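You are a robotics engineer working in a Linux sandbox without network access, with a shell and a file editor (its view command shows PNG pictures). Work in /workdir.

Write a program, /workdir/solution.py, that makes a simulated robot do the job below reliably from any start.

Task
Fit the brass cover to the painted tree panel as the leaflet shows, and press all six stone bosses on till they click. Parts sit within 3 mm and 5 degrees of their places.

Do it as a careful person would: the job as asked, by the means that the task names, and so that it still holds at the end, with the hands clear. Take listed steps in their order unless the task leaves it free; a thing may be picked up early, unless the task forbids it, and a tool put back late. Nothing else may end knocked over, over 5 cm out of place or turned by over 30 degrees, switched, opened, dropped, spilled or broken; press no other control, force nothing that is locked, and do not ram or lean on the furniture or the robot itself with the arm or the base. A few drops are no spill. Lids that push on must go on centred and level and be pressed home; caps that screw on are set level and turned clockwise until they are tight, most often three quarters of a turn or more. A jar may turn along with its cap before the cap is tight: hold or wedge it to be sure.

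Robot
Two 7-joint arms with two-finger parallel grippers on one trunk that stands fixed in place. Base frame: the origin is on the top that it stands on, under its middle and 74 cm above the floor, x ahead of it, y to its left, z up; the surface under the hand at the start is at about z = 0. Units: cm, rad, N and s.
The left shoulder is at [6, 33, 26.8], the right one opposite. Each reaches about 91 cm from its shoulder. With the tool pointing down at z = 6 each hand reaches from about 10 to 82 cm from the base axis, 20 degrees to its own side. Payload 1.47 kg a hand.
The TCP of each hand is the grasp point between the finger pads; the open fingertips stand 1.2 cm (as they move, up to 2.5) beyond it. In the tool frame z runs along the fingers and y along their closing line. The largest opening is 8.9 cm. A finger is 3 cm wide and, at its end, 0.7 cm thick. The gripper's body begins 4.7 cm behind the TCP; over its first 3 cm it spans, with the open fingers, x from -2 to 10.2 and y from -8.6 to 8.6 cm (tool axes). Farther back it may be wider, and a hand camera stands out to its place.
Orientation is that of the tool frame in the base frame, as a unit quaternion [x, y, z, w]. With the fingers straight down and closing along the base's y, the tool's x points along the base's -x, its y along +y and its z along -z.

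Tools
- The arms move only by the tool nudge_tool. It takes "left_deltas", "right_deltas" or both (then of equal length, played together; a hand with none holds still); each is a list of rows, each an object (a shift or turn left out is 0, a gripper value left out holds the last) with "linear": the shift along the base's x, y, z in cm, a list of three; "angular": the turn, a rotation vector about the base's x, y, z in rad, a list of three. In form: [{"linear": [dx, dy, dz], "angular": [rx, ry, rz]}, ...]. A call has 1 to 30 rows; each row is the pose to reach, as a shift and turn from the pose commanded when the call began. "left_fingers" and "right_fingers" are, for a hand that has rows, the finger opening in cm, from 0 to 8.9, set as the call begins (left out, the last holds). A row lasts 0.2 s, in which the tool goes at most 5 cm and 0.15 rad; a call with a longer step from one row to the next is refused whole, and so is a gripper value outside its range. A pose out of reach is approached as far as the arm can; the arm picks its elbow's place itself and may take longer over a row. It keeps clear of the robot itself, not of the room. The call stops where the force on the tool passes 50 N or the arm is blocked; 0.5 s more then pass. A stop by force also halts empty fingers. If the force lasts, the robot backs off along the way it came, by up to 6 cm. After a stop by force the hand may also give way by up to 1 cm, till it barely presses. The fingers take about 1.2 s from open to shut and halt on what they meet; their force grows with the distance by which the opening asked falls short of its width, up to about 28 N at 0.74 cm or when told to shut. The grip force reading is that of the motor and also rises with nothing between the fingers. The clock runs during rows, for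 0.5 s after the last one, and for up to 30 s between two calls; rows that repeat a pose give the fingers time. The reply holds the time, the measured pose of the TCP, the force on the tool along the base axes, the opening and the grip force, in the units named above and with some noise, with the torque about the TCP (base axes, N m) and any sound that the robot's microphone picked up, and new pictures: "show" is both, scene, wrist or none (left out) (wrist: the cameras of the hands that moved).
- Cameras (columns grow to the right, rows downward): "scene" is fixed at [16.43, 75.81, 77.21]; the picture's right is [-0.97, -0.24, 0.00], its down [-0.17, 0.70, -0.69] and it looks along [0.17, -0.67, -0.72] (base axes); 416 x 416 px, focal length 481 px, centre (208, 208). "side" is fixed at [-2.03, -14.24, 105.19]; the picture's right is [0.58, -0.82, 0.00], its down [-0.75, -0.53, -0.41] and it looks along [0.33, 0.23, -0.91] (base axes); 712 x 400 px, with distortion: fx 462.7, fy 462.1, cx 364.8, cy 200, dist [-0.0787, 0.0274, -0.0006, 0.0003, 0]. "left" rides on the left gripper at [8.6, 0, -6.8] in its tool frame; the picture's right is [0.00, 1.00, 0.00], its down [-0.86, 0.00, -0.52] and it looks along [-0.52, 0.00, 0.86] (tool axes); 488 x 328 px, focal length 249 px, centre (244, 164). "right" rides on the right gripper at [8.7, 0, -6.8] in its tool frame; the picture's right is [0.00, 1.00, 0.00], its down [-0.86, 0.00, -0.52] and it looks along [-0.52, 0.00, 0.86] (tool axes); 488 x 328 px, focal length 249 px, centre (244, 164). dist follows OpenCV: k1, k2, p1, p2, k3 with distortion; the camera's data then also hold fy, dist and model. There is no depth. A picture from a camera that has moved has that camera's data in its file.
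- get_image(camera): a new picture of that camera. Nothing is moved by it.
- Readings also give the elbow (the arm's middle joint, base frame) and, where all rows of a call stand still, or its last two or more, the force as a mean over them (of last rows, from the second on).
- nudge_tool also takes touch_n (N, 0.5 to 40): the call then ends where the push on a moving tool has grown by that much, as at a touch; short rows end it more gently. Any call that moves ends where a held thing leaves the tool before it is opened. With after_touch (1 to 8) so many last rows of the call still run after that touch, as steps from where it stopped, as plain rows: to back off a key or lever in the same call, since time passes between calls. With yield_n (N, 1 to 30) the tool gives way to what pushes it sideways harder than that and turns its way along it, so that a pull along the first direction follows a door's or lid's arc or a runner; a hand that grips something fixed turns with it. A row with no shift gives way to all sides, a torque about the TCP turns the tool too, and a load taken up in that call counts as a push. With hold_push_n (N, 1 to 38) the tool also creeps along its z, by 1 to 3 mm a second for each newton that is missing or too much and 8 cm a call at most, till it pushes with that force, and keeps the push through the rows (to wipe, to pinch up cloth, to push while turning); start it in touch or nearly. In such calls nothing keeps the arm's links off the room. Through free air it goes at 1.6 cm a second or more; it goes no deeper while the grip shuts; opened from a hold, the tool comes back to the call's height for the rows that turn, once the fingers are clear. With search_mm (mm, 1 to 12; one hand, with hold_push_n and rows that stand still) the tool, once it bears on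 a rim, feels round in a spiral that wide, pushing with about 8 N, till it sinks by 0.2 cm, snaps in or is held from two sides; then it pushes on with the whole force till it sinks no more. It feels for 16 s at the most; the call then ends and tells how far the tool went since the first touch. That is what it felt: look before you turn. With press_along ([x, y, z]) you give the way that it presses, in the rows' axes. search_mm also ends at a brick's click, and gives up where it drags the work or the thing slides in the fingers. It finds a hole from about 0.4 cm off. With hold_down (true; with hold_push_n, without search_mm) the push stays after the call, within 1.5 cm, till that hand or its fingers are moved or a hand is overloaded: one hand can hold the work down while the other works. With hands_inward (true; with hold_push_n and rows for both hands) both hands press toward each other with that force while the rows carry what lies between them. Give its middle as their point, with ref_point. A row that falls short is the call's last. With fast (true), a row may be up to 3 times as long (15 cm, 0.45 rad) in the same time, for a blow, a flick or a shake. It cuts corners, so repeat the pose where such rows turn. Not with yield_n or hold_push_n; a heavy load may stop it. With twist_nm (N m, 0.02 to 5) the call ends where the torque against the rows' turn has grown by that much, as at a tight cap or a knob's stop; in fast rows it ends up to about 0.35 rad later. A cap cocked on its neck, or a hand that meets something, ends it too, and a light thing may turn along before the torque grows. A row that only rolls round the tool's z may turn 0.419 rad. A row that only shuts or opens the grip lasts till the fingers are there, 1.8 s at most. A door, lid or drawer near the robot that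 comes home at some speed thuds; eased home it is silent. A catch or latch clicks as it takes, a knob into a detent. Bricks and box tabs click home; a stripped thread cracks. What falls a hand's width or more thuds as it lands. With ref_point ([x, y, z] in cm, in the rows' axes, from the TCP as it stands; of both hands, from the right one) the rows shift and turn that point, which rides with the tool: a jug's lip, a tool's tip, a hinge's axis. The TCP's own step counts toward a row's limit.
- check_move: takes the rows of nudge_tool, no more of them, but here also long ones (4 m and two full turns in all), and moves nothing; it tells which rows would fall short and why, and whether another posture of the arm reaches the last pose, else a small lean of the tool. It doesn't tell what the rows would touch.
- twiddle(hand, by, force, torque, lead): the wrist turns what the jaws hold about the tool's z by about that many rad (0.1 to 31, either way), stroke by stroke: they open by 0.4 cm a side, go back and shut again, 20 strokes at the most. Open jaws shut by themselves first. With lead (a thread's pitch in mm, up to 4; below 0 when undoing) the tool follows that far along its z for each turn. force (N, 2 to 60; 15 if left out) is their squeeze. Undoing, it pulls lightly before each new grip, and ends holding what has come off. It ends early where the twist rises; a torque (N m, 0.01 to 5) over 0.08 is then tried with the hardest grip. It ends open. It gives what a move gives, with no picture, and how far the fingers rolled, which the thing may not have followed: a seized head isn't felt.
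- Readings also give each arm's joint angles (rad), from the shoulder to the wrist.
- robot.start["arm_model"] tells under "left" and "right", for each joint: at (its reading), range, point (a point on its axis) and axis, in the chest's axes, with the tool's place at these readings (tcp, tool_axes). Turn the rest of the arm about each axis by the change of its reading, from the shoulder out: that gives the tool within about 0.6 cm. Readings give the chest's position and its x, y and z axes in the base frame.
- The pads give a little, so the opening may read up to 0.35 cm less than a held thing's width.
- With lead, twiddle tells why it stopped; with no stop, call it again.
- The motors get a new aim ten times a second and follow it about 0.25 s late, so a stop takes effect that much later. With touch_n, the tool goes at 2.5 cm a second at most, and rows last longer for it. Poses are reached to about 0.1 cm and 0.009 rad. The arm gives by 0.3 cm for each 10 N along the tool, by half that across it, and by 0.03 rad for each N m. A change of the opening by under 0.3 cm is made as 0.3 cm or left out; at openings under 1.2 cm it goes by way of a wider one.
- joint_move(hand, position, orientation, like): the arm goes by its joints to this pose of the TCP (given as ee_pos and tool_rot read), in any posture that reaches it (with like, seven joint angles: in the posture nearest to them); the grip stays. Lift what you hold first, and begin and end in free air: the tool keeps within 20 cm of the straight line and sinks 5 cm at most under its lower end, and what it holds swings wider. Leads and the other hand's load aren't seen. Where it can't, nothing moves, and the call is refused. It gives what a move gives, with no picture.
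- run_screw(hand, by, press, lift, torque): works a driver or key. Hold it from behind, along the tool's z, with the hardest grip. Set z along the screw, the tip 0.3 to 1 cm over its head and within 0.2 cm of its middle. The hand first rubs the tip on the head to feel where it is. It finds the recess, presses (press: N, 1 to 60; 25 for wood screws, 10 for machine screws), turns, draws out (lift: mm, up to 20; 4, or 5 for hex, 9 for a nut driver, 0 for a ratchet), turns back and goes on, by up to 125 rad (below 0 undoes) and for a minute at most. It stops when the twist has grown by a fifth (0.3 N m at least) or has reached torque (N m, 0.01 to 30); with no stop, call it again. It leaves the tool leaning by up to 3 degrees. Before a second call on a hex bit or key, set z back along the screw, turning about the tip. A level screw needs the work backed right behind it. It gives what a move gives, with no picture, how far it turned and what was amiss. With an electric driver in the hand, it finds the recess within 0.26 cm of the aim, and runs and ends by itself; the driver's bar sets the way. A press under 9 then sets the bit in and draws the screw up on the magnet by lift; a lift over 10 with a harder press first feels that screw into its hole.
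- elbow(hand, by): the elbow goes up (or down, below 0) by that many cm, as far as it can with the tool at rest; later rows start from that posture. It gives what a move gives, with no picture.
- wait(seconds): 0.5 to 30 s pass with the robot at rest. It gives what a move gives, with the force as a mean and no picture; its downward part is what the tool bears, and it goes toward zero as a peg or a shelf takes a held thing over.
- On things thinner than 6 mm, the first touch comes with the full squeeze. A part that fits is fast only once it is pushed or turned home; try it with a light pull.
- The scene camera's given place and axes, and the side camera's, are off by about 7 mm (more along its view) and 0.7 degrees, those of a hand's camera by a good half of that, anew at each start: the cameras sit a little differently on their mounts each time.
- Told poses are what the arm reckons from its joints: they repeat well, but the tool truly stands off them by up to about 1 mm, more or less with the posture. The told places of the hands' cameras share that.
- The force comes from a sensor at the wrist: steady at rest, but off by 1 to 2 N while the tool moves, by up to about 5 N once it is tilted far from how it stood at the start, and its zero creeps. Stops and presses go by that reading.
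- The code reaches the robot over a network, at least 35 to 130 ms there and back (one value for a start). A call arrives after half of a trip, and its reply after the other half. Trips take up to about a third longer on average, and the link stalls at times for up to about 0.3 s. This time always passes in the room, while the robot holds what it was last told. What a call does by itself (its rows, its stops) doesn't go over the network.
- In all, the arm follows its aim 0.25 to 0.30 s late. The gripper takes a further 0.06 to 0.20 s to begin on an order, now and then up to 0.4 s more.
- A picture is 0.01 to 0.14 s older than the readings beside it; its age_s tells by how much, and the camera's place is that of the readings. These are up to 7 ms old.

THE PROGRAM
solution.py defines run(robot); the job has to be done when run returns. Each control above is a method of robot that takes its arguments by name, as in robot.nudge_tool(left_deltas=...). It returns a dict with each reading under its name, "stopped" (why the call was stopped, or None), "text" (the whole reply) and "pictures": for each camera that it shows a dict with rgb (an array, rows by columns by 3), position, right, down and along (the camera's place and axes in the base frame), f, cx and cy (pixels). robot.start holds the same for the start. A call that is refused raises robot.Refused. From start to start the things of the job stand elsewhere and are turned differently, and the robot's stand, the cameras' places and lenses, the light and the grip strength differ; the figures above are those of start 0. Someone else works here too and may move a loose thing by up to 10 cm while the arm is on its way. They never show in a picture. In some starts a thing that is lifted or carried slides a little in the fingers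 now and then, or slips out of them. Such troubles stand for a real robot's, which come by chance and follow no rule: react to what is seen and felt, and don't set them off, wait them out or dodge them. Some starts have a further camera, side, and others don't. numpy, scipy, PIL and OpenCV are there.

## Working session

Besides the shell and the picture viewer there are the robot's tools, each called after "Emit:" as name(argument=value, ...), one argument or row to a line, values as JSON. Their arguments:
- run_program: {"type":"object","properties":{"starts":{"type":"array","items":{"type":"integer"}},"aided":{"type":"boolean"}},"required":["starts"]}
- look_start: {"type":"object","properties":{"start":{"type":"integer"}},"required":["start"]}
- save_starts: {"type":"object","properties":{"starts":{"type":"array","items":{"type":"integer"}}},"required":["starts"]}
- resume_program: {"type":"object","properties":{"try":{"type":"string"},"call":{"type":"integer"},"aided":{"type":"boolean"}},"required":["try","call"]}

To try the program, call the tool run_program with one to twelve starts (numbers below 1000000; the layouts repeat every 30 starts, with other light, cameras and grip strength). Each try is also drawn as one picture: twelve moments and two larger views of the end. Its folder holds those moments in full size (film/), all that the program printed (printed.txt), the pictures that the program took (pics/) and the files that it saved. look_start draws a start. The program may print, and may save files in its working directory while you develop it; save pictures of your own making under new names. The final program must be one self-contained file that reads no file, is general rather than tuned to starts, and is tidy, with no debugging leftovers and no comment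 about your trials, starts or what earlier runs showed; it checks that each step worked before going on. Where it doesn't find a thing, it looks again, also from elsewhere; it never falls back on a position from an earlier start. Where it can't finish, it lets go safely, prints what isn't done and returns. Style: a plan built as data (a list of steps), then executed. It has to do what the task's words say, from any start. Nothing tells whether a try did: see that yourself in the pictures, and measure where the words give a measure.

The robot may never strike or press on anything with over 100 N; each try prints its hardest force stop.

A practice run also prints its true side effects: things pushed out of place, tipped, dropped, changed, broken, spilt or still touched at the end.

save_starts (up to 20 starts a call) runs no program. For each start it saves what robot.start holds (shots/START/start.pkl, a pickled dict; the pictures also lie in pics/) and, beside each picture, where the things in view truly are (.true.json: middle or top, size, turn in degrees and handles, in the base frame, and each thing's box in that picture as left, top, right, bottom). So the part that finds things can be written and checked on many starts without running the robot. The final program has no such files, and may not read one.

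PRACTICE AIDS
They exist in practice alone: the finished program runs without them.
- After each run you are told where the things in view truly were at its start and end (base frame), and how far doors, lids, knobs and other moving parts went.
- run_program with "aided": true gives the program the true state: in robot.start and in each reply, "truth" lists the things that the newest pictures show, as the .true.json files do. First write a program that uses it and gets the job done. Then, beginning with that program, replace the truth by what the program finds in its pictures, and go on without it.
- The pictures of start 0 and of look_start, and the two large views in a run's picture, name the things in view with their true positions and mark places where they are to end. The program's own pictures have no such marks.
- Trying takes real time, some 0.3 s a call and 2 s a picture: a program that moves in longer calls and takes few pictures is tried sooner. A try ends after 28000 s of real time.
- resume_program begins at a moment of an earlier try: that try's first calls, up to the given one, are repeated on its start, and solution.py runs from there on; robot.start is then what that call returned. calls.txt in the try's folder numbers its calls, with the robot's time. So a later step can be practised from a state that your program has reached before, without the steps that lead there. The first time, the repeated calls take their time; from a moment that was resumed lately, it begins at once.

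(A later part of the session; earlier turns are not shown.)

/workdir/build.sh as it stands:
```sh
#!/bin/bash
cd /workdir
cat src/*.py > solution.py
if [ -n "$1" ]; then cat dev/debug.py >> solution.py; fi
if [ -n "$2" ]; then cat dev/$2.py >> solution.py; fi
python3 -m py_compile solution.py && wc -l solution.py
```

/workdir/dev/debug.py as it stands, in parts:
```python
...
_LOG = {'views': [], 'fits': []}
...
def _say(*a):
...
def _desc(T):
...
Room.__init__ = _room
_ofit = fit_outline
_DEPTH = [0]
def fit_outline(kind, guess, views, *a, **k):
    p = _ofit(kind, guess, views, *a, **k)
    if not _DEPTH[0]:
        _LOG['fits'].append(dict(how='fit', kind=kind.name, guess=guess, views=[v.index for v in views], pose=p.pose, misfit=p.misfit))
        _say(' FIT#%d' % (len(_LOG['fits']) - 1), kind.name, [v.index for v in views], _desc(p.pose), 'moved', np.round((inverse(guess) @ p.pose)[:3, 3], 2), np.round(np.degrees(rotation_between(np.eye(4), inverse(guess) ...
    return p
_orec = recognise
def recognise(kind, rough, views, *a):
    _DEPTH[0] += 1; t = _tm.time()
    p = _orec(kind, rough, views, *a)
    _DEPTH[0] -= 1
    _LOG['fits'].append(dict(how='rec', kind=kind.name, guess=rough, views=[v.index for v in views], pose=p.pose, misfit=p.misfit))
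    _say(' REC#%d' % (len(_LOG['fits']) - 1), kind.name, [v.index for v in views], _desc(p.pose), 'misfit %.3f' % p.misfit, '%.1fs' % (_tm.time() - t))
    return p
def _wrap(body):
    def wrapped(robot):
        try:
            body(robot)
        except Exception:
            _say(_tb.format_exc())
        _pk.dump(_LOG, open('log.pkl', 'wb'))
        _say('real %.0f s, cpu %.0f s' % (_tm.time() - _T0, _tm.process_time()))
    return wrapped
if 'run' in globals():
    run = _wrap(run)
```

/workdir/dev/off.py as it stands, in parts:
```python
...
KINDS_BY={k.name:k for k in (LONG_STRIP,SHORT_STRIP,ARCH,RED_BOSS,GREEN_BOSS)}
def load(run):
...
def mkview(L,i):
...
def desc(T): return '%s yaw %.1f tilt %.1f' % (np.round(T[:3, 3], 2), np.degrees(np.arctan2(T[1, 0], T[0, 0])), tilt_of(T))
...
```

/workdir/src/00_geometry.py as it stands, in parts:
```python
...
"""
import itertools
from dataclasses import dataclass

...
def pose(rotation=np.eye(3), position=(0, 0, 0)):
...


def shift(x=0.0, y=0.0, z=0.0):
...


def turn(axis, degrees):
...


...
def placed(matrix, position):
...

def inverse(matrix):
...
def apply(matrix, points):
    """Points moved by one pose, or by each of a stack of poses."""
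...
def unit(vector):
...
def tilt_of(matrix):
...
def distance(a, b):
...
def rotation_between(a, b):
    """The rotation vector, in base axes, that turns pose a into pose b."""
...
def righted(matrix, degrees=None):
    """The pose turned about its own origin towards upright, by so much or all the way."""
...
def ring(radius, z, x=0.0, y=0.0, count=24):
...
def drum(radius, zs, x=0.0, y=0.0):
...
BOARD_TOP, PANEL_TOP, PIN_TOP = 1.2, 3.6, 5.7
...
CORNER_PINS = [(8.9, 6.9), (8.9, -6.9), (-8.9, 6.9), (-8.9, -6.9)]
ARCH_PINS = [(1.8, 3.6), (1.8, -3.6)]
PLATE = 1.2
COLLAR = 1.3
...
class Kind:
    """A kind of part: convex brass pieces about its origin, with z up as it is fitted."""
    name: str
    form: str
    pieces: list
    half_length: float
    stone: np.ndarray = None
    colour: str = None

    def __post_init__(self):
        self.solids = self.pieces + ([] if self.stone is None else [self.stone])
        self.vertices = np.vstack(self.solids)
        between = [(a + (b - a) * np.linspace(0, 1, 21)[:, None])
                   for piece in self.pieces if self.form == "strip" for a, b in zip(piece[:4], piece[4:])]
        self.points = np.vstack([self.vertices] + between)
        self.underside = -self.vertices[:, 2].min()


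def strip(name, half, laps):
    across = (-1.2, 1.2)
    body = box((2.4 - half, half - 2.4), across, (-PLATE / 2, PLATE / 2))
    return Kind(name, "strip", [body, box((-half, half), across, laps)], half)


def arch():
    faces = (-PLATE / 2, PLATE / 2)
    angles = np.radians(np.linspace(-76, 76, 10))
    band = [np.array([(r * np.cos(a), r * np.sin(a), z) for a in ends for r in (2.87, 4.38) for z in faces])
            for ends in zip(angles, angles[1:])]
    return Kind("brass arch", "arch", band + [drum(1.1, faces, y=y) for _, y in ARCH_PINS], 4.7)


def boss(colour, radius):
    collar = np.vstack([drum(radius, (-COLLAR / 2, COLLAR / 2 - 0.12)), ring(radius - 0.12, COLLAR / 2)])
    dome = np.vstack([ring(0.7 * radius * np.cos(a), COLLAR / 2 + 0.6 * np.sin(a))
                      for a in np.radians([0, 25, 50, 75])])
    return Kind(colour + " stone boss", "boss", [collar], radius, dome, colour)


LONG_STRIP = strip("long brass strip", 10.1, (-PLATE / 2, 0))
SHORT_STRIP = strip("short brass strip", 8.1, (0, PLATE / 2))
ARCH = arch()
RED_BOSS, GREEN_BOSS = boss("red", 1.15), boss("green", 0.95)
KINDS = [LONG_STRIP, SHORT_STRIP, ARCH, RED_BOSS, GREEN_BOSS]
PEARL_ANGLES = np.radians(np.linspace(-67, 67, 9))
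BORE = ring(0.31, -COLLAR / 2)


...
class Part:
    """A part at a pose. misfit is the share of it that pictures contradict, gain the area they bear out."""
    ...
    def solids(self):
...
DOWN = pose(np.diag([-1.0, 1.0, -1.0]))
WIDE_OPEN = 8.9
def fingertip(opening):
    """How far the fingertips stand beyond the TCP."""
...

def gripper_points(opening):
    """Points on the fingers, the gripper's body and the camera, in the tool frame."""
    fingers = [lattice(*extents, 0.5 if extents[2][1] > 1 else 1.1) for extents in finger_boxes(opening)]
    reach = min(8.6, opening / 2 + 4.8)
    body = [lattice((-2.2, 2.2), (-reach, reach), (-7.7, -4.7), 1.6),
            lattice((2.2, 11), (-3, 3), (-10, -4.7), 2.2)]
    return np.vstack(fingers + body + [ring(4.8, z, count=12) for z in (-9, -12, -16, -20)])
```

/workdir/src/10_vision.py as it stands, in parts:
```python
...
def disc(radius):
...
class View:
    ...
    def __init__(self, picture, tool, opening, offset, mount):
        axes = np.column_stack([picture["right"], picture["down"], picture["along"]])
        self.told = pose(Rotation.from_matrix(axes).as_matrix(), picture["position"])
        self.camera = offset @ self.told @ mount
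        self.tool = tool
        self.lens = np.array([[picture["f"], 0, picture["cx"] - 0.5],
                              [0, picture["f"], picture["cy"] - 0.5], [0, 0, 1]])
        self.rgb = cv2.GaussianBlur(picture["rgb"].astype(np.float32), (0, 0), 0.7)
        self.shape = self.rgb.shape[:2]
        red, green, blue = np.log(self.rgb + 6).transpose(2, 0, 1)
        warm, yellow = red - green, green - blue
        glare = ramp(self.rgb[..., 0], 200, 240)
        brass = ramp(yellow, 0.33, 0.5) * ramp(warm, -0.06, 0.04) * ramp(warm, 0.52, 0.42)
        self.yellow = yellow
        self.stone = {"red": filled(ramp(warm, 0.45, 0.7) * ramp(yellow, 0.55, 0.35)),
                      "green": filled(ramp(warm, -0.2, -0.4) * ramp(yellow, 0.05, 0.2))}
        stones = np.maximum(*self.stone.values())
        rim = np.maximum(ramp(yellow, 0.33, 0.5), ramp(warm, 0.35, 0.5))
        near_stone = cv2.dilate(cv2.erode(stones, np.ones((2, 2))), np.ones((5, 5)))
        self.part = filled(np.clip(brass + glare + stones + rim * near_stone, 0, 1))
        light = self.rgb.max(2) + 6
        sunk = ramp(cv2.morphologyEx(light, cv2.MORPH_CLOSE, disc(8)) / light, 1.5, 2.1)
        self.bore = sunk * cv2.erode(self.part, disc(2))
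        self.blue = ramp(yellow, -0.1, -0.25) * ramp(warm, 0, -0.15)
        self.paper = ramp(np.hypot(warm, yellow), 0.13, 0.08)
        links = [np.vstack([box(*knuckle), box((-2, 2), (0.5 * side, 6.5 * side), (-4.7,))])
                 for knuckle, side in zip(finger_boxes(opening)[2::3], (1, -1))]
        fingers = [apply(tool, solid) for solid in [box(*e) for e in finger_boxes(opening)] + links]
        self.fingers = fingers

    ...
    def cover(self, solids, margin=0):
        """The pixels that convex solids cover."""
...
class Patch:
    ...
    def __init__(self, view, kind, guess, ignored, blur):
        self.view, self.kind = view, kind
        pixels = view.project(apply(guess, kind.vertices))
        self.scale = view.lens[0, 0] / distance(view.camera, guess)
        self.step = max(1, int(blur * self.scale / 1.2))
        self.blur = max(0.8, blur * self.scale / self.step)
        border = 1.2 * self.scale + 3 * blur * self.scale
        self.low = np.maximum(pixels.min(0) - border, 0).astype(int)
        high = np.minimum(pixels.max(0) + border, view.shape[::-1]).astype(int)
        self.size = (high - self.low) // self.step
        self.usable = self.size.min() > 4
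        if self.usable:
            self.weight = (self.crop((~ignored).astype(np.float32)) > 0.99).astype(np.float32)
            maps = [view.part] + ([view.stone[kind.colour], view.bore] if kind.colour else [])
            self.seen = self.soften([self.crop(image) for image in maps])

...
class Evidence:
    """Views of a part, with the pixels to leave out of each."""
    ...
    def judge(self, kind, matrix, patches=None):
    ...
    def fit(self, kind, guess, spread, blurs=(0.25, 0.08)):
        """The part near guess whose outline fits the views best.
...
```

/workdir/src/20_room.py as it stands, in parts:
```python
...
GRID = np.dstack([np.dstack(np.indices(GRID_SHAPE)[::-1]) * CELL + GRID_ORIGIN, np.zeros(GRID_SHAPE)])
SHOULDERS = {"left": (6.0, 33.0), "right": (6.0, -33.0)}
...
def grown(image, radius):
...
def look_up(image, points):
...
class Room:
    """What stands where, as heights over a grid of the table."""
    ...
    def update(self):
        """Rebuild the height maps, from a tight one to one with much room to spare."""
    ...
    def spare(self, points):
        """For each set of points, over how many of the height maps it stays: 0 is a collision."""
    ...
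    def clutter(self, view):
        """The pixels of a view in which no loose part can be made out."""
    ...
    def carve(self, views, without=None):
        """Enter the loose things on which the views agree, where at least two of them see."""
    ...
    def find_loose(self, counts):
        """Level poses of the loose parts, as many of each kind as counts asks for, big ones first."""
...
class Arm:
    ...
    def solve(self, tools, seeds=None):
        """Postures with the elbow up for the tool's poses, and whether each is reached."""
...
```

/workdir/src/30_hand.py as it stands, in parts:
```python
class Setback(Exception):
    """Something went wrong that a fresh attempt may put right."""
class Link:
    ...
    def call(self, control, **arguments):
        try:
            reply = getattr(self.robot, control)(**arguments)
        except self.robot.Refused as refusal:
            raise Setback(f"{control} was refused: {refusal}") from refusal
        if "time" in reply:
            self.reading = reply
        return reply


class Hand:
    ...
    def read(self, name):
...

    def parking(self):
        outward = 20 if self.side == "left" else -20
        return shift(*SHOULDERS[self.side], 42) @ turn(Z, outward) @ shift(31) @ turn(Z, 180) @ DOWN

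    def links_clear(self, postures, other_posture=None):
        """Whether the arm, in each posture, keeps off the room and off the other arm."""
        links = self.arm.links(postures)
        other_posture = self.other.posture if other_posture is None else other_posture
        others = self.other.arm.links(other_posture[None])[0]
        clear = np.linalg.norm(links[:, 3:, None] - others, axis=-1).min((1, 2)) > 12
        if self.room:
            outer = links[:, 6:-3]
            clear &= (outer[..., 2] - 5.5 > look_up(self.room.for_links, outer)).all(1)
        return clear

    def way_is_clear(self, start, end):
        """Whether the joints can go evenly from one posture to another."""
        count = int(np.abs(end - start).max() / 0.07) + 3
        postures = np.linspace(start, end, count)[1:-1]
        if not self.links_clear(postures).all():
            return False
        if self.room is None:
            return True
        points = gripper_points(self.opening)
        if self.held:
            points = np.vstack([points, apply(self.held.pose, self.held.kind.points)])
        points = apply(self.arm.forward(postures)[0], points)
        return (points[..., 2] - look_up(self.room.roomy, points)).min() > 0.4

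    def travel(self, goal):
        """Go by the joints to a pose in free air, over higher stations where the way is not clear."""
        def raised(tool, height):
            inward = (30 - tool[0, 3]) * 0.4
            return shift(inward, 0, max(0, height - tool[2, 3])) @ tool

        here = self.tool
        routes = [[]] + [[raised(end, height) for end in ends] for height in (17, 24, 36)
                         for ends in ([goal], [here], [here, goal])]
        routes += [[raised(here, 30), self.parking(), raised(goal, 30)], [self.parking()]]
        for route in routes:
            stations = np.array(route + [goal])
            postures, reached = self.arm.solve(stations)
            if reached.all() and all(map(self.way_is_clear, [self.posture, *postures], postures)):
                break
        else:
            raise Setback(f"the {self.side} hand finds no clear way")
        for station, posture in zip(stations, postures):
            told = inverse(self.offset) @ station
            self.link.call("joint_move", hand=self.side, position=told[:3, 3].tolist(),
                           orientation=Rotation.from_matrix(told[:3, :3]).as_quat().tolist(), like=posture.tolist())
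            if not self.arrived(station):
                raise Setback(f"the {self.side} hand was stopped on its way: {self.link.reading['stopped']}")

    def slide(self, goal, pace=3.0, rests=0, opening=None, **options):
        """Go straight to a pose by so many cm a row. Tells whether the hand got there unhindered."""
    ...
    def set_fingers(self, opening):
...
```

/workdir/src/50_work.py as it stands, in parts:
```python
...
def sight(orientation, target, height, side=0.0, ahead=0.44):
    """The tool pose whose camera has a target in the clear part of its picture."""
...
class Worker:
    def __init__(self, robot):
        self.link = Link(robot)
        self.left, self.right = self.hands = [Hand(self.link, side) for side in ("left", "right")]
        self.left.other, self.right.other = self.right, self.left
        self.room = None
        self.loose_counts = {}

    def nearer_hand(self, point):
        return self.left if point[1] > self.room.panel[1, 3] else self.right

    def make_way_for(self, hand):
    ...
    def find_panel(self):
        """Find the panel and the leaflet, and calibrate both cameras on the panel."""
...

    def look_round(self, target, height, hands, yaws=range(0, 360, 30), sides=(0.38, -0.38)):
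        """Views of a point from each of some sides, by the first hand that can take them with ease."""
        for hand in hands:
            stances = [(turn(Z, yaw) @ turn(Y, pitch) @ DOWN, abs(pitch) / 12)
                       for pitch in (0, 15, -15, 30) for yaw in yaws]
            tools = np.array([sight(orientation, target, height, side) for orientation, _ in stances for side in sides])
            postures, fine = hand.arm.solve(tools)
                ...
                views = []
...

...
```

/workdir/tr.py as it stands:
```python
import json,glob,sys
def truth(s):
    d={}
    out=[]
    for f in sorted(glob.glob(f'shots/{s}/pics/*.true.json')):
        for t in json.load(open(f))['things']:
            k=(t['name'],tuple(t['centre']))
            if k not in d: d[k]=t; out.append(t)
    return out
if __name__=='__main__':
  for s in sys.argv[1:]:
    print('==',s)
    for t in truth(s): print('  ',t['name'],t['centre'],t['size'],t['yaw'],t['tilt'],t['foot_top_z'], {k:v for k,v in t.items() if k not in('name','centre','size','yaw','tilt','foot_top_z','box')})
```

View /workdir/v.png

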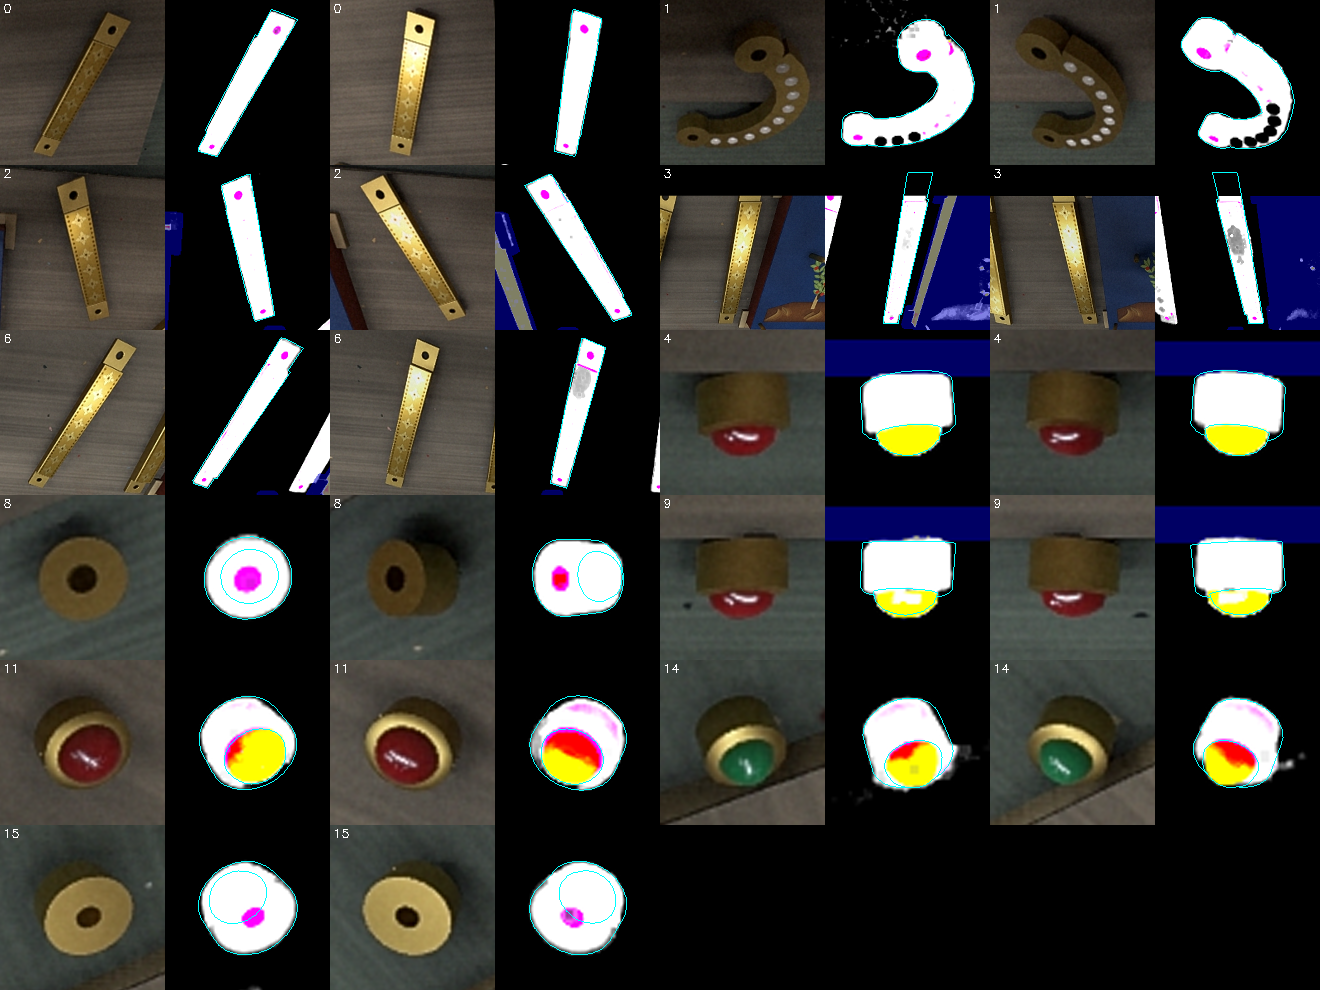

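```bash
cd /workdir && python3 - <<'EOF'
p='src/00_geometry.py'; s=open(p).read()
s=s.replace('''BORE = ring(0.31, -COLLAR / 2)
''','''PEARLS = [drum(0.3, (PLATE / 2, PLATE / 2 + 0.2), 3.6 * np.cos(a), 3.6 * np.sin(a)) for a in PEARL_ANGLES]
BORE = ring(0.31, -COLLAR / 2)
''')
s=s.replace('''def gripper_points(opening):
    """Points on the fingers, the gripper's body and the camera, in the tool frame."""
''','''@functools.lru_cache
def gripper_points(opening):
    """Points on the fingers, the gripper's body and the camera, in the tool frame."""
''').replace('import itertools\n','import functools\nimport itertools\n')
open(p,'w').write(s)

p='src/10_vision.py'; s=open(p).read()
s=s.replace("self.bore = sunk * cv2.erode(self.part, disc(2))","self.bore = sunk * cv2.erode(self.part, disc(2)) * (1 - near_stone)")
s=s.replace('''        if self.usable:
            self.weight''','''        if self.usable:
            if kind is ARCH:
                ignored = ignored | view.cover([apply(guess, pearl) for pearl in PEARLS], 1)
            self.weight''')
open(p,'w').write(s)

p='src/30_hand.py'; s=open(p).read()
s=s.replace('''        if "time" in reply:
            self.reading = reply
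''','''        if "time" in reply:
            self.reading = reply
''')
s=s.replace('''        return (points[..., 2] - look_up(self.room.roomy, points)).min() > 0.4
''','''        return self.room.spare(points - 0.3 * Z).min() >= 4

    def rate(self, tools, opening):
        """A cost for standing at each pose, infinite where the arm or the gripper has no room."""
        costs = np.array([np.inf, 5, 2.5, 1, 0.3, 0])[self.room.spare(apply(tools, gripper_points(opening)))]
        free = np.isfinite(costs)
        if free.any():
            postures, fine = self.arm.solve(tools[free])
            fine &= self.links_clear(postures, self.other.parked_posture())
            margins = np.minimum(postures - self.arm.limits[:, 0], self.arm.limits[:, 1] - postures)
            strain = (3 * np.maximum(0.6 - margins, 0).sum(1) + 2 * np.maximum(-postures[:, 1] - 0.8, 0)
                      + 2 * np.maximum(0.9 - postures[:, 3], 0) + 3 * np.maximum(0.4 - np.abs(postures[:, 5]), 0))
            costs[free] += np.where(fine, strain + 0.15 * np.abs(postures[:, 6]), np.inf)
        return costs
''')
s=s.replace('''    def links_clear(self''','''    def parked_posture(self):
        return self.arm.solve(self.parking()[None])[0][0]

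    def links_clear(self''')
s=s.replace("points = gripper_points(self.opening)","points = gripper_points(round(self.opening, 1))")
s=s.replace("for height in (17, 24, 36)","for height in (13, 17, 24, 36)")
open(p,'w').write(s)

open('src/40_grasp.py','w').write('''

# ---------------------------------------------------------------- choosing grasps and places

BITE = 0.3
CARRY_HEIGHT = 8.0
LET_GO = 0.8


@dataclass(eq=False)
class Grasp:
    """How a hand takes a part: the tool's pose, the part's width there and the opening on the way in."""
    hand: Hand
    part: Part
    tool: np.ndarray
    width: float
    opening: float
    cost: float

    @property
    def held(self):
        return Part(self.part.kind, inverse(self.tool) @ self.part.pose)


def is_level(part):
    return tilt_of(part.pose) < 0.5


def pinches(part):
    """Places to pinch a part, as (point, closing line, width, cost) in its own frame."""
    kind, up = part.kind, part.pose[2, :3]
    if kind.form == "strip":
        line, width = (Y, 2.4) if abs(up[2]) > 0.7 else (Z, PLATE)
        return [(along * X, sense * line, width, 0.15 * abs(along))
                for along in (0, 1.8, -1.8, 3.5, -3.5, 5.5, -5.5) for sense in (1, -1)]
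    if kind.form == "arch":
        radials = [(turn(Z, angle)[:3, 0], abs(angle) / 10) for angle in (0, 15, -15, 30, -30)]
        return [(3.45 * radial, sense * radial, 1.85, cost) for radial, cost in radials for sense in (1, -1)]
    across = np.cross(Z, up) if np.hypot(*up[:2]) > 0.01 else X
    lines = [turn(Z, angle)[:3, :3] @ unit(across) for angle in range(0, 360, 15)]
    return [(np.zeros(3), line, 2 * kind.half_length, 5 * abs(line @ up)) for line in lines if abs(line @ up) < 0.2]


def grasps_of(part, hand, pitches, spots):
    """The hand's feasible grasps, with the tool pitched so and the pinch at such spots of the pads."""
    options = []
    for point, line, width, cost in pinches(part):
        line = part.pose[:3, :3] @ line
        down = unit(line * line[2] - Z)
        frame = pose(np.column_stack([np.cross(line, down), line, down]), apply(part.pose, [point])[0])
        for pitch, (aside, bite) in itertools.product(pitches, spots):
            tool = frame @ turn(Y, pitch) @ shift(-aside, 0, bite - fingertip(width))
            options.append((tool, width, cost + abs(pitch) / 40 + abs(aside) + 4 * max(BITE - bite, 0)))
    tools, width = np.array([tool for tool, _, _ in options]), options[0][1]
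    ratings = np.array([hand.rate(tools, width + gap) + cost for gap, cost in ((1.8, 0), (0.9, 1.5))])
    return [Grasp(hand, part, tool, width, width + (1.8, 0.9)[rating.argmin()], cost + rating.min())
            for (tool, _, cost), rating in zip(options, ratings.T) if np.isfinite(rating.min())]


def seating(hand, held, width, seat):
    """The best pose of the tool for putting what it holds on its seat, and that pose's cost."""
    yaws = {"strip": (0, 180), "arch": (0,), "boss": range(0, 360, 15)}[held.kind.form]
    tools = np.array([seat @ turn(Z, yaw) @ inverse(held.pose) for yaw in yaws])
    costs = hand.rate(tools, width + LET_GO)
    return tools[costs.argmin()], costs.min()


def grasp_for_fitting(part, hands, seat):
    """The best grasp from straight above with which a level part can go on its seat, or None."""
    def total(grasp):
        held = grasp.held
        end_in_sight = part.kind.form != "strip" or 6 < held.pose[0, 3] + part.kind.half_length < 8.5
        return grasp.cost + 4 * (not end_in_sight) + seating(grasp.hand, held, grasp.width, seat)[1]

    spots = [(0, BITE)] + ([(0.7, BITE), (-0.7, BITE)] if part.kind.form == "boss" else [])
    options = []
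    for hand in hands if is_level(part) else []:
        grasps = sorted(grasps_of(part, hand, (0,), spots), key=lambda grasp: grasp.cost)
        options += [(total(grasp), grasp) for grasp in grasps[:3 if part.kind.form == "boss" else 14]]
    cost, grasp = min(options, key=lambda option: option[0], default=(np.inf, None))
    return grasp if np.isfinite(cost) else None


def rounds_left(kind, matrix):
    """How many more times a part let go in this attitude has to be taken up and turned, with a risk added."""
    tilt = tilt_of(matrix)
    if kind.form == "boss":
        return tilt / 100 if tilt <= 30 else 1 + abs(tilt - 85) / 200 if 65 <= tilt <= 110 else 2.5
    if tilt < 3:
        return 0
    rolled = kind.form == "strip" and abs(matrix[2, 0]) < 0.05 and 35 < tilt <= 52
    return 0.3 + tilt / 200 if rolled else np.inf


def releases(held, width):
    """Poses of the tool, best first, for setting what it holds down at the origin, each with a cost."""
    upright = righted(DOWN @ held.pose) @ inverse(held.pose)
    orientations = [upright] + [DOWN @ turn(Y, pitch) for pitch in range(-20, 66, 5)]
    if held.kind.form == "strip":
        orientations += [turn(X, roll) @ DOWN for roll in (40, -40, 45, -45)]
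    options = []
    for orientation in orientations:
        tool = placed(orientation, -orientation[:3, :3] @ held.pose[:3, 3])
        part_low = apply(tool @ held.pose, held.kind.vertices)[:, 2].min()
        fall = max(0, part_low + 0.22 - apply(tool, gripper_points(width + LET_GO))[:, 2].min())
        cost = 20 * rounds_left(held.kind, tool @ held.pose) + 6 * fall + (180 - tilt_of(tool)) / 40
        if fall < 0.7 and np.isfinite(cost):
            options.append((cost, shift(z=fall - part_low) @ tool))
    return sorted(options, key=lambda option: option[0])


def free_place(hand, held, width, near):
    """Where on the board or the table to set down what a hand holds: the tool's pose and a cost."""
    room = hand.room
    spots = GRID[::6, ::6][room.on_table[::6, ::6] & ~room.on_panel[::6, ::6]]
    spots[:, 2] = look_up(room.ground, spots)
    margin = 2.5 if held.kind.form == "boss" else 1.0
    highest, lowest = grown(room.heights[0], margin), -grown(-np.where(room.on_table, room.ground, -1), margin)
    spots = spots[look_up(highest, spots) - look_up(lowest, spots) < 0.1]
    reaches = np.array([np.linalg.norm(spots[:, :2] - shoulder, axis=1) for shoulder in SHOULDERS.values()])
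    remote = (np.linalg.norm(spots - near, axis=1) / 12 + np.maximum(np.abs(reaches - 45) - 13, 0).sum(0) / 6
              + 2 * (spots[:, 2] == 0) + 2 * (look_up(grown(room.tall, 9), spots) > 0))
    best = (None, np.inf)
    for cost, release in releases(held, width)[:4]:
        tools, costs = [], []
        for yaw in range(0, 360, 20):
            points = apply(turn(Z, yaw) @ release @ held.pose, held.kind.points[::3]) + spots[:, None]
            level = look_up(highest, points).max(1) - look_up(lowest, points).min(1) < 0.1
            for k in np.flatnonzero(level)[np.argsort(remote[level])][:30:4]:
                tools.append(shift(*spots[k]) @ turn(Z, yaw) @ release)
                costs.append(cost + remote[k])
        if tools and cost < best[1]:
            costs = np.array(costs) + hand.rate(np.array(tools), width + LET_GO)
            best = min(best, (tools[costs.argmin()], costs.min()), key=lambda option: option[1])
    return best


def grasp_for_turning(part, hands):
    """The best grasp with which a part can be set down nearer to upright and in the open, or None."""
    spots = [(0, BITE), (0, 0.6), (0, 0.1)]
    if part.kind.form == "boss":
        spots += [(aside, bite) for aside in (-1.0, 1.0) for bite in (0.1, 0.3, 0.5)]
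    ranked, outcomes = [], {}
    for hand in hands:
        for grasp in grasps_of(part, hand, (0, -10, -20, 10, 20, 35, 50, 60), spots):
            held = grasp.held
            key = tuple(np.round(np.r_[held.pose[:3, 2:].ravel(), abs(held.pose[0, 0])], 1))
            if key not in outcomes:
                outcomes[key] = min([cost for cost, _ in releases(held, grasp.width)], default=np.inf)
            ranked.append((grasp.cost + outcomes[key], grasp))
    for cost, grasp in sorted(ranked, key=lambda option: option[0])[:8]:
        if np.isfinite(cost + free_place(grasp.hand, grasp.held, grasp.width, part.pose[:3, 3])[1]):
            return grasp
    return None
''')

p='src/50_work.py'; s=open(p).read()
a=s.index('    def look_round')
s=s[:a]+'''    def look_round(self, target, height, hands, angles, yaws=range(0, 360, 30)):
        """Views of a point at some angles (aside, ahead), by the first hand that can take them with ease."""
        for hand in hands:
            stances = [(turn(Z, yaw) @ turn(Y, pitch) @ DOWN, abs(pitch) / 12)
                       for pitch in (0, 15, -15, 30) for yaw in yaws]
            tools = np.array([sight(orientation, target, height, *angle)
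                              for orientation, _ in stances for angle in angles])
            ratings = hand.rate(shift(z=-1) @ tools, WIDE_OPEN)
            ratings += 0.3 * np.abs(hand.arm.solve(tools)[0] - hand.posture).max(1)
            costs = ratings.reshape(len(stances), -1).mean(1) + [cost for _, cost in stances]
            if np.isfinite(costs.min()):
                self.make_way_for(hand)
                if hand.opening < WIDE_OPEN - 1 and not hand.held:
                    hand.set_fingers(WIDE_OPEN)
                views = []
                for tool in tools.reshape(len(stances), -1, 4, 4)[costs.argmin()]:
                    hand.travel(tool)
                    views.append(hand.view())
                return views
        raise Setback("no hand can look there")

    def survey(self):
        """Map the loose things on the whole table and list the parts among them."""
        views = []
        for hand in sorted(self.hands, key=lambda hand: -distance(hand.tool, hand.parking())):
            sense = 1 if hand is self.left else -1
            for x, y in ((8, 12), (8, 36), (-12, 36), (-12, 12)):
                target = apply(self.room.panel, [(x, sense * y, 0)])[0]
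                views += self.look_round(target, 34, [hand, hand.other], [(0, 0.44)])
        self.room.carve(views)
        self.sighted = [self.recognise(rough, views) for rough in self.room.find_loose(self.loose_counts)]

    def recognise(self, rough, views):
        """The part near a rough pose. One that can be lying flat is taken to do so."""
        kinds = [kind for kind in KINDS if kind.form == rough.kind.form and self.loose_counts[kind]]
        evidence = self.room.evidence(views, rough.pose[:3, 3])
        part = evidence.recognise(kinds, rough.pose)
        if tilt_of(part.pose) < 14:
            flat = righted(part.pose)
            weight = apply(flat, [(2.0 * (part.kind is ARCH), 0, 0)])[0]
            flat[2, 3] = look_up(self.room.ground, weight) + part.kind.underside
            flat = evidence.fit(part.kind, flat, (1, 1, 0, 0, 0, 0 if part.kind.form == "boss" else 0.3))
            if flat.gain > 0.95 * part.gain and abs(flat.pose[2, 3] - part.pose[2, 3]) < 0.4:
                return flat
        return part

    def inspect(self, sighted):
        """Look closely at a sighted part, and map what stands round it."""
        position = sighted.pose[:3, 3]
        hand = self.nearer_hand(position)
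        heading = np.degrees(np.arctan2(sighted.pose[1, 0], sighted.pose[0, 0]))
        rough = Part(sighted.kind, shift(*position) @ turn(Z, heading))
        if sighted.kind.form == "strip":
            yaws = [heading + half_turn + aside for half_turn in (0, 180) for aside in (0, 20, -20, 45, -45)]
            views = self.look_round(position, 24, [hand, hand.other], [(0.38, 0.47), (-0.38, 0.47)], yaws)
        else:
            angles = [(0.38, 0.5), (-0.38, 0.5), (0, 0.4 if sighted.kind is ARCH else 0.15)]
            views = self.look_round(position, 18, [hand, hand.other], angles)
        part = self.recognise(rough, views)
        seen = part.misfit < 0.2 and part.gain > 0.3 * part.kind.area * len(views)
        self.room.carve(views)
        return (part, views) if seen else (None, views)

    def locate(self, kind):
        """A loose part of a kind, closely seen, with the views of it."""
        for surveys in range(3):
            tried = []
            while True:
                alike = [part for part in self.sighted if part.kind.form == kind.form and part not in tried]
                if not alike:
                    break
                sighted = min(alike, key=lambda part: (part.kind is not kind, not is_level(part),
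                                                       -distance(part.pose, self.room.panel) * 0))
                part, views = self.inspect(sighted)
                self.sighted.remove(sighted)
                if part is None:
                    break
                self.sighted.append(part)
                tried.append(part)
                if part.kind is kind:
                    return part, views
            if surveys < 2:
                self.survey()
        raise Setback(f"no loose {kind.name} is to be seen")

    def pick(self, grasp):
        """Take a part, lift it and see how it sits in the fingers."""
        hand, part = grasp.hand, grasp.part
        self.make_way_for(hand)
        above = shift(z=max(5.0, CARRY_HEIGHT - part.pose[2, 3])) @ grasp.tool
        hand.travel(above)
        view = hand.view()
        if self.room.evidence([view], part.pose[:3, 3]).judge(part.kind, part.pose).misfit > 0.35:
            raise Setback(f"the {part.kind.name} is no longer where it was")
        hand.slide(shift(z=3) @ grasp.tool, pace=1.0, rests=2, opening=grasp.opening)
        if not hand.slide(grasp.tool, pace=0.4, touch_n=6):
            raise Setback(f"the fingers met something on the way to the {part.kind.name}")
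        hand.set_fingers(0)
        if not -0.5 < hand.opening - grasp.width < 0.3:
            raise Setback(f"the fingers did not close on the {part.kind.name}")
        self.sighted.remove(part)
        hand.held, hand.width = grasp.held, grasp.width
        low = apply(part.pose, part.kind.vertices)[:, 2].min()
        hand.slide(shift(z=CARRY_HEIGHT - low) @ grasp.tool, pace=1.2)
        self.check_hold(hand)

    def check_hold(self, hand):
        """Make sure that the part is still in the fingers, and measure how it sits there."""
        if hand.opening < hand.width - 0.6:
            name, hand.held = hand.held.kind.name, None
            raise Setback(f"the {name} slipped out of the fingers")
        view, kind = hand.view(), hand.held.kind
        others = [solid for part in self.sighted for solid in part.solids()] + [self.room.slab]
        evidence = Evidence([view], [self.room.clutter(view) | view.cover(others, 4)])
        tool = hand.tool
        part = evidence.fit(kind, tool @ hand.held.pose, (0.5, 0.5, 0.03, 0.003, 0.003, 0.05 * (kind.form != "boss")))
        hand.held = Part(kind, inverse(tool) @ part.pose, part.misfit)

    def set_down(self, hand):
        """Put what the hand holds on a free place, as nearly upright as it can."""
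        tool, cost = free_place(hand, hand.held, hand.width, hand.tool[:3, 3] * (1, 1, 0))
        if not np.isfinite(cost):
            raise Setback(f"there is no free place for the {hand.held.kind.name}")
        hand.travel(shift(z=CARRY_HEIGHT - 2) @ tool)
        hand.slide(shift(z=1.2) @ tool, pace=1.2)
        hand.slide(tool, pace=0.2, touch_n=3)
        resting = hand.tool @ hand.held.pose
        self.sighted.append(Part(hand.held.kind, resting))
        self.let_go(hand)

    def let_go(self, hand):
        hand.set_fingers(hand.width + LET_GO)
        hand.held = None
        hand.slide(hand.aim @ shift(z=-2.5), pace=0.6)
        hand.slide(shift(z=5) @ hand.aim, pace=1.5)

    def fetch(self, kind, seat):
        """A hand that holds a part of a kind, ready to put it on its seat."""
        for _ in range(5):
            part, views = self.locate(kind)
            self.room.carve(views, without=part)
            hands = [self.nearer_hand(part.pose[:3, 3]), self.nearer_hand(part.pose[:3, 3]).other]
            grasp = grasp_for_fitting(part, hands, seat)
            if grasp:
                self.pick(grasp)
                return grasp.hand
            grasp = grasp_for_turning(part, hands)
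            if grasp is None:
                raise Setback(f"the {kind.name} cannot be grasped where it lies")
            self.pick(grasp)
            self.set_down(grasp.hand)
        raise Setback(f"the {kind.name} does not come to lie flat")
'''
s=s.replace('''        self.loose_counts = {}
''','''        self.loose_counts = {LONG_STRIP: 2, SHORT_STRIP: 2, ARCH: 1, RED_BOSS: 4, GREEN_BOSS: 2}
        self.sighted = []
''')
open(p,'w').write(s)

p='src/00_geometry.py'; s=open(p).read()
s=s.replace('''    half_length: float
''','''    half_length: float
    area: float
''').replace('''laps)], half)''','''laps)], half, 4.8 * half)''').replace("for _, y in ARCH_PINS], 4.7)","for _, y in ARCH_PINS], 4.7, 21)").replace("[collar], radius, dome, colour)","[collar], radius, np.pi * radius ** 2, dome, colour)")
open(p,'w').write(s)

p='dev/debug.py'; s=open(p).read()
a=s.index('_ofit = fit_outline'); b=s.index('def _wrap')
s=s[:a]+'''_DEPTH = [0]
_ofit = Evidence.fit
def _fit(self, kind, guess, *a, **k):
    p = _ofit(self, kind, guess, *a, **k)
    if not _DEPTH[0]:
        _LOG['fits'].append(dict(how='fit', kind=kind.name, guess=guess, views=[v.index for v in self.views], pose=p.pose, misfit=p.misfit, ignored=[np.packbits(m) for m in self.ignored]))
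        _say(' FIT#%d' % (len(_LOG['fits']) - 1), kind.name, [v.index for v in self.views], _desc(p.pose), 'moved', np.round((inverse(guess) @ p.pose)[:3, 3], 2), np.round(np.degrees(rotation_between(np.eye(4), inverse(guess) @ p.pose)), 1), 'misfit %.3f gain %.2f' % (p.misfit, p.gain / kind.area / len(self.views)))
    return p
Evidence.fit = _fit
_orec = Worker.recognise
def _rec(self, rough, views):
    _DEPTH[0] += 1; t = _tm.time()
    p = _orec(self, rough, views)
    _DEPTH[0] -= 1
    _LOG['fits'].append(dict(how='rec', kind=p.kind.name, guess=rough.pose, views=[v.index for v in views], pose=p.pose, misfit=p.misfit))
    _say(' REC#%d' % (len(_LOG['fits']) - 1), p.kind.name, [v.index for v in views], _desc(p.pose), 'misfit %.3f gain %.2f' % (p.misfit, p.gain / p.kind.area / len(views)), '%.1fs' % (_tm.time() - t))
    return p
Worker.recognise = _rec
_opick = Worker.pick
def _pick(self, g):
    _say('PICK', g.hand.side, g.part.kind.name, 'tool', _desc(g.tool), 'held', _desc(g.held.pose), 'open %.1f cost %.1f' % (g.opening, g.cost))
    return _opick(self, g)
Worker.pick = _pick
_oset = Setback.__init__
def _set(self, *a):
    _oset(self, *a); _say('SETBACK', *a)
Setback.__init__ = _set
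'''+s[b:]
open(p,'w').write(s)
EOF
cat > dev/t_a.py <<'EOF'
def _t(robot):
    w = Worker(robot)
    w.find_panel()
    w.survey()
    P = w.room.panel
    seats = [(LONG_STRIP, P @ shift(0, y, 4.2)) for y in (-6.9, 6.9)] + [(SHORT_STRIP, P @ shift(x, 0, 4.2) @ turn(Z, 90)) for x in (8.9, -8.9)]
    seats += [(RED_BOSS, P @ shift(x, y, 5.45)) for x, y in CORNER_PINS] + [(ARCH, P @ shift(1.8, 0, 4.2))] + [(GREEN_BOSS, P @ shift(x, y, 5.45)) for x, y in ARCH_PINS]
    for kind, seat in seats:
        _say('STEP', kind.name, _desc(seat))
        h = w.fetch(kind, seat)
        tool, cost = seating(h, h.held, h.width, seat)
        _say('SEAT', _desc(tool), cost)
        low = seat[2, 3] - kind.underside
        h.travel(shift(z=CARRY_HEIGHT - low) @ tool)
        h.view()
        h.slide(shift(z=PIN_TOP + 0.4 - low) @ tool, pace=0.8, rests=2)
        h.view()
        h.slide(shift(z=-0.2) @ tool, pace=0.12, touch_n=3)
        _say('DEPTH', np.round(h.tool[:3, 3] - tool[:3, 3], 2))
        if kind.form == 'boss' or h.tool[2, 3] - tool[2, 3] > 0.3:
            h.slide(h.aim, rests=2, search_mm=3, hold_push_n=30 if kind.form == 'boss' else 8)
            _say(w.link.reading['text']); _say(list(w.link.reading))
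            _say('DEPTH', np.round(h.tool[:3, 3] - tool[:3, 3], 2))
        h.view()
        w.let_go(h)
        h.view()
        w.room.fitted.append(Part(kind, seat)); w.loose_counts[kind] -= 1; w.room.update()
    for h in w.hands: h.travel(h.parking())
    _say('done')
run = _wrap(_t)
EOF
./build.sh dev t_a
cat > /tmp/a.py <<'EOF'
exec(open('/workdir/dev/off.py').read())
import types
L=load(6)
start=pickle.load(open('/workdir/shots/0/start.pkl','rb'))
w=Worker(types.SimpleNamespace(start=start))
room=w.room=w.left.room=w.right.room=Room(L['panel'],L['leaflet'])
vs=[mkview(L,i) for i in L['survey']]
room.carve(vs)
P=room.panel
seats={LONG_STRIP:P@shift(0,-6.9,4.2),SHORT_STRIP:P@shift(8.9,0,4.2)@turn(Z,90),ARCH:P@shift(1.8,0,4.2),RED_BOSS:P@shift(8.9,-6.9,5.45),GREEN_BOSS:P@shift(1.8,3.6,5.45)}
for k in (0,1,2,3,6,4,8,9,11,14,15):
    f=L['fits'][k]; kind=KINDS_BY[f['kind']]
    v2=[mkview(L,i) for i in f['views']]
    q=w.recognise(Part(kind,f['guess']),v2)
    print(k,q.kind.name,desc(q.pose),'%.3f %.2f'%(q.misfit,q.gain/q.kind.area/2))
    room.carve(v2,without=q)
    t=time.time()
    g=grasp_for_fitting(q,w.hands,seats[q.kind]); how='fit'
    if not g: g=grasp_for_turning(q,w.hands); how='turn'
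    if g:
        print('    ',how,g.hand.side,desc(g.tool),'held',desc(g.held.pose),'%.1f cost %.1f'%(g.opening,g.cost),'%.1fs'%(time.time()-t))
        if how=='turn':
            T,c=free_place(g.hand,g.held,g.width,q.pose[:3,3]); print('     release',desc(T),'part',desc(T@g.held.pose),'%.1f'%c)
    else: print('    NONE')
    room.carve(v2)
EOF
python3 /tmp/a.py
```

```text
1364 solution.py
0 short brass strip [ 35.44 -30.36   1.8 ] yaw 157.1 tilt 0.0 0.024 1.16
     fit left [ 35.44 -30.36   4.03] yaw -22.9 tilt 180.0 held [ 0.   -0.    2.23] yaw -180.0 tilt 180.0 4.2 cost 0.1 0.6s
1 brass arch [ 21.67 -17.73   1.43] yaw -104.5 tilt 12.5 0.019 0.93
     turn left [ 20.9  -20.74   4.13] yaw -14.5 tilt 172.1 held [ 0.   -3.45  2.24] yaw 90.0 tilt 170.3 3.7 cost 0.1 0.6s
     release [ 28.67 -15.48   4.15] yaw -80.0 tilt 170.0 part [ 32.   -14.5    1.94] yaw -170.0 tilt 0.3 1.9
2 short brass strip [ 42.99 -16.69   1.8 ] yaw 24.1 tilt 0.0 0.017 1.23
     fit left [ 42.99 -16.69   4.03] yaw -155.9 tilt 180.0 held [0.   0.   2.23] yaw -180.0 tilt 180.0 4.2 cost 0.3 0.5s
3 long brass strip [35.69 11.71  1.8 ] yaw 0.2 tilt 0.0 0.032 1.09
     fit left [37.49 11.71  4.03] yaw 0.2 tilt 180.0 held [-1.8   0.    2.23] yaw -0.0 tilt 180.0 3.3 cost 4.4 0.5s
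6 long brass strip [35.27 23.71  1.8 ] yaw 163.2 tilt 0.0 0.021 1.15
     fit right [36.99 23.19  4.03] yaw -16.8 tilt 180.0 held [-1.8   0.    2.23] yaw -180.0 tilt 180.0 4.2 cost 0.5 0.6s
4 red stone boss [19.82 16.37  1.2 ] yaw -138.1 tilt 33.5 0.025 1.32
     turn right [19.39 16.37  3.6 ] yaw -0.1 tilt 170.0 held [0.   0.   2.43] yaw 140.7 tilt 156.5 4.1 cost 1.6 1.0s
     release [33.92 17.72  4.27] yaw 60.0 tilt 160.0 part [33.5  17.    1.98] yaw -83.1 tilt 3.5 2.7
8 green stone boss [18.49 24.77  1.11] yaw 2.8 tilt 134.6 0.014 1.24
     turn right [17.65 24.12  3.11] yaw -162.5 tilt 169.4 held [-1.    0.    2.04] yaw -155.8 tilt 44.4 3.7 cost 2.6 1.0s
     release [31.54 17.7   4.28] yaw 60.0 tilt 130.0 part [32.  18.5  2.2] yaw 136.6 tilt 85.6 22.9
9 red stone boss [20.06 32.97  1.24] yaw 133.1 tilt 55.6 0.057 1.11
     turn right [19.81 32.96  3.5 ] yaw 1.4 tilt 160.0 held [1.   0.   2.03] yaw -111.4 tilt 104.4 4.1 cost 4.2 0.8s
     release [34.33 17.34  4.22] yaw 60.0 tilt 170.0 part [35.  18.5  2.4] yaw 156.9 tilt 85.6 22.2
11 red stone boss [46.3  34.02  1.85] yaw -91.1 tilt 0.0 0.058 1.57
     fit left [46.3  34.02  4.08] yaw -1.1 tilt 180.0 held [0.   0.   2.23] yaw 90.0 tilt 180.0 4.1 cost 0.0 0.2s
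14 green stone boss [26.11 41.36  0.65] yaw 179.4 tilt 0.0 0.055 1.73
     turn right [26.11 41.54  3.1 ] yaw 89.4 tilt 160.0 held [-1.   -0.    2.24] yaw -90.0 tilt 160.0 3.7 cost 2.6 1.5s
     release [33.41 17.15  4.3 ] yaw 120.0 tilt 160.0 part [33.5  17.    1.85] yaw -150.0 tilt 0.0 2.9
15 red stone boss [42.4  43.52  1.34] yaw 108.1 tilt 178.8 0.018 1.32
     turn left [43.3  44.97  3.1 ] yaw 56.7 tilt 160.0 held [-1.    0.    2.23] yaw -52.6 tilt 19.4 4.1 cost 1.6 2.3s
     release [35.25 18.41  4.4 ] yaw -100.0 tilt 120.0 part [35.   17.    2.42] yaw -18.5 tilt 100.6 26.9
```

```bash
cd /workdir && python3 - <<'EOF'
p='src/40_grasp.py'; s=open(p).read()
s=s.replace('''    ratings = np.array([hand.rate(tools, width + gap) + cost for gap, cost in ((1.8, 0), (0.9, 1.5))])
''','''    crossing = 2.5 * (hand.side == "left") ^ 0
''')
s=s.replace('''    crossing = 2.5 * (hand.side == "left") ^ 0
''','''    ratings = np.array([hand.rate(tools, width + gap) + cost for gap, cost in ((1.8, 0), (0.9, 1.5))])
    ratings += 2.5 * (not hand.is_nearer_to(part.pose[:3, 3]))
''')
open(p,'w').write(s)
p='src/30_hand.py'; s=open(p).read()
s=s.replace('''    def parking(self):''','''    def is_nearer_to(self, point):
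        return (point[1] > self.room.panel[1, 3]) == (self.side == "left")

    def parking(self):''')
open(p,'w').write(s)
p='src/50_work.py'; s=open(p).read()
s=s.replace("return self.left if point[1] > self.room.panel[1, 3] else self.right","return self.left if self.left.is_nearer_to(point) else self.right")
open(p,'w').write(s)
EOF
./build.sh dev t_a; wc -l src/* dev/debug.py; python3 tr.py 10
```

```text
1368 solution.py
  209 src/00_geometry.py
  292 src/10_vision.py
  246 src/20_room.py
  144 src/30_hand.py
  155 src/40_grasp.py
  209 src/50_work.py
   83 dev/debug.py
 1338 total
== 10
   long brass strip [24.0, 26.4, 1.8] [20.2, 2.4, 1.2] 86.0 0 [1.2, 2.4] {}
   long brass strip [31.2, 23.1, 1.8] [20.2, 2.4, 1.2] -91.0 0 [1.2, 2.4] {}
   short brass strip [39.1, -25.6, 1.8] [16.2, 2.4, 1.2] -27.0 0 [1.2, 2.4] {}
   short brass strip [39.2, -43.6, 1.8] [16.2, 2.4, 1.2] 104.0 0 [1.2, 2.4] {}
   brass arch [21.4, -33.2, 1.8] [9.4, 5.4, 1.2] -70.0 0 [1.2, 2.4] {}
   red stone boss [43.4, 15.8, 2.2] [2.3, 2.3, 1.9] -26.0 0 [1.2, 3.1] {}
   red stone boss [26.5, 3.6, 2.2] [2.3, 2.3, 1.9] 62.0 0 [1.2, 3.1] {}
   red stone boss [21.8, 7.4, 2.2] [2.3, 2.3, 1.9] 45.0 0 [1.2, 3.1] {}
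   red stone boss [22.6, 13.6, 2.2] [2.3, 2.3, 1.9] 101.0 0 [1.2, 3.1] {}
   green stone boss [41.7, 2.8, 2.2] [1.9, 1.9, 1.9] 34.0 0 [1.2, 3.1] {}
   green stone boss [41.9, 7.2, 2.2] [1.9, 1.9, 1.9] 116.0 0 [1.2, 3.1] {}
   painted tree panel [35.9, -10.0, 3.5] [16.2, 20.2, 4.5] -90.0 0 [1.2, 5.7] {}
   brass cover leaflet [61.9, -10.0, 13.3] [42.0, 19.3, 26.5] -90.0 0 [0.0, 26.5] {}
   brass cover work board [35.9, -10.0, 1.0] [80.0, 30.0, 1.9] -90.0 0 [0.0, 1.9] {}
```

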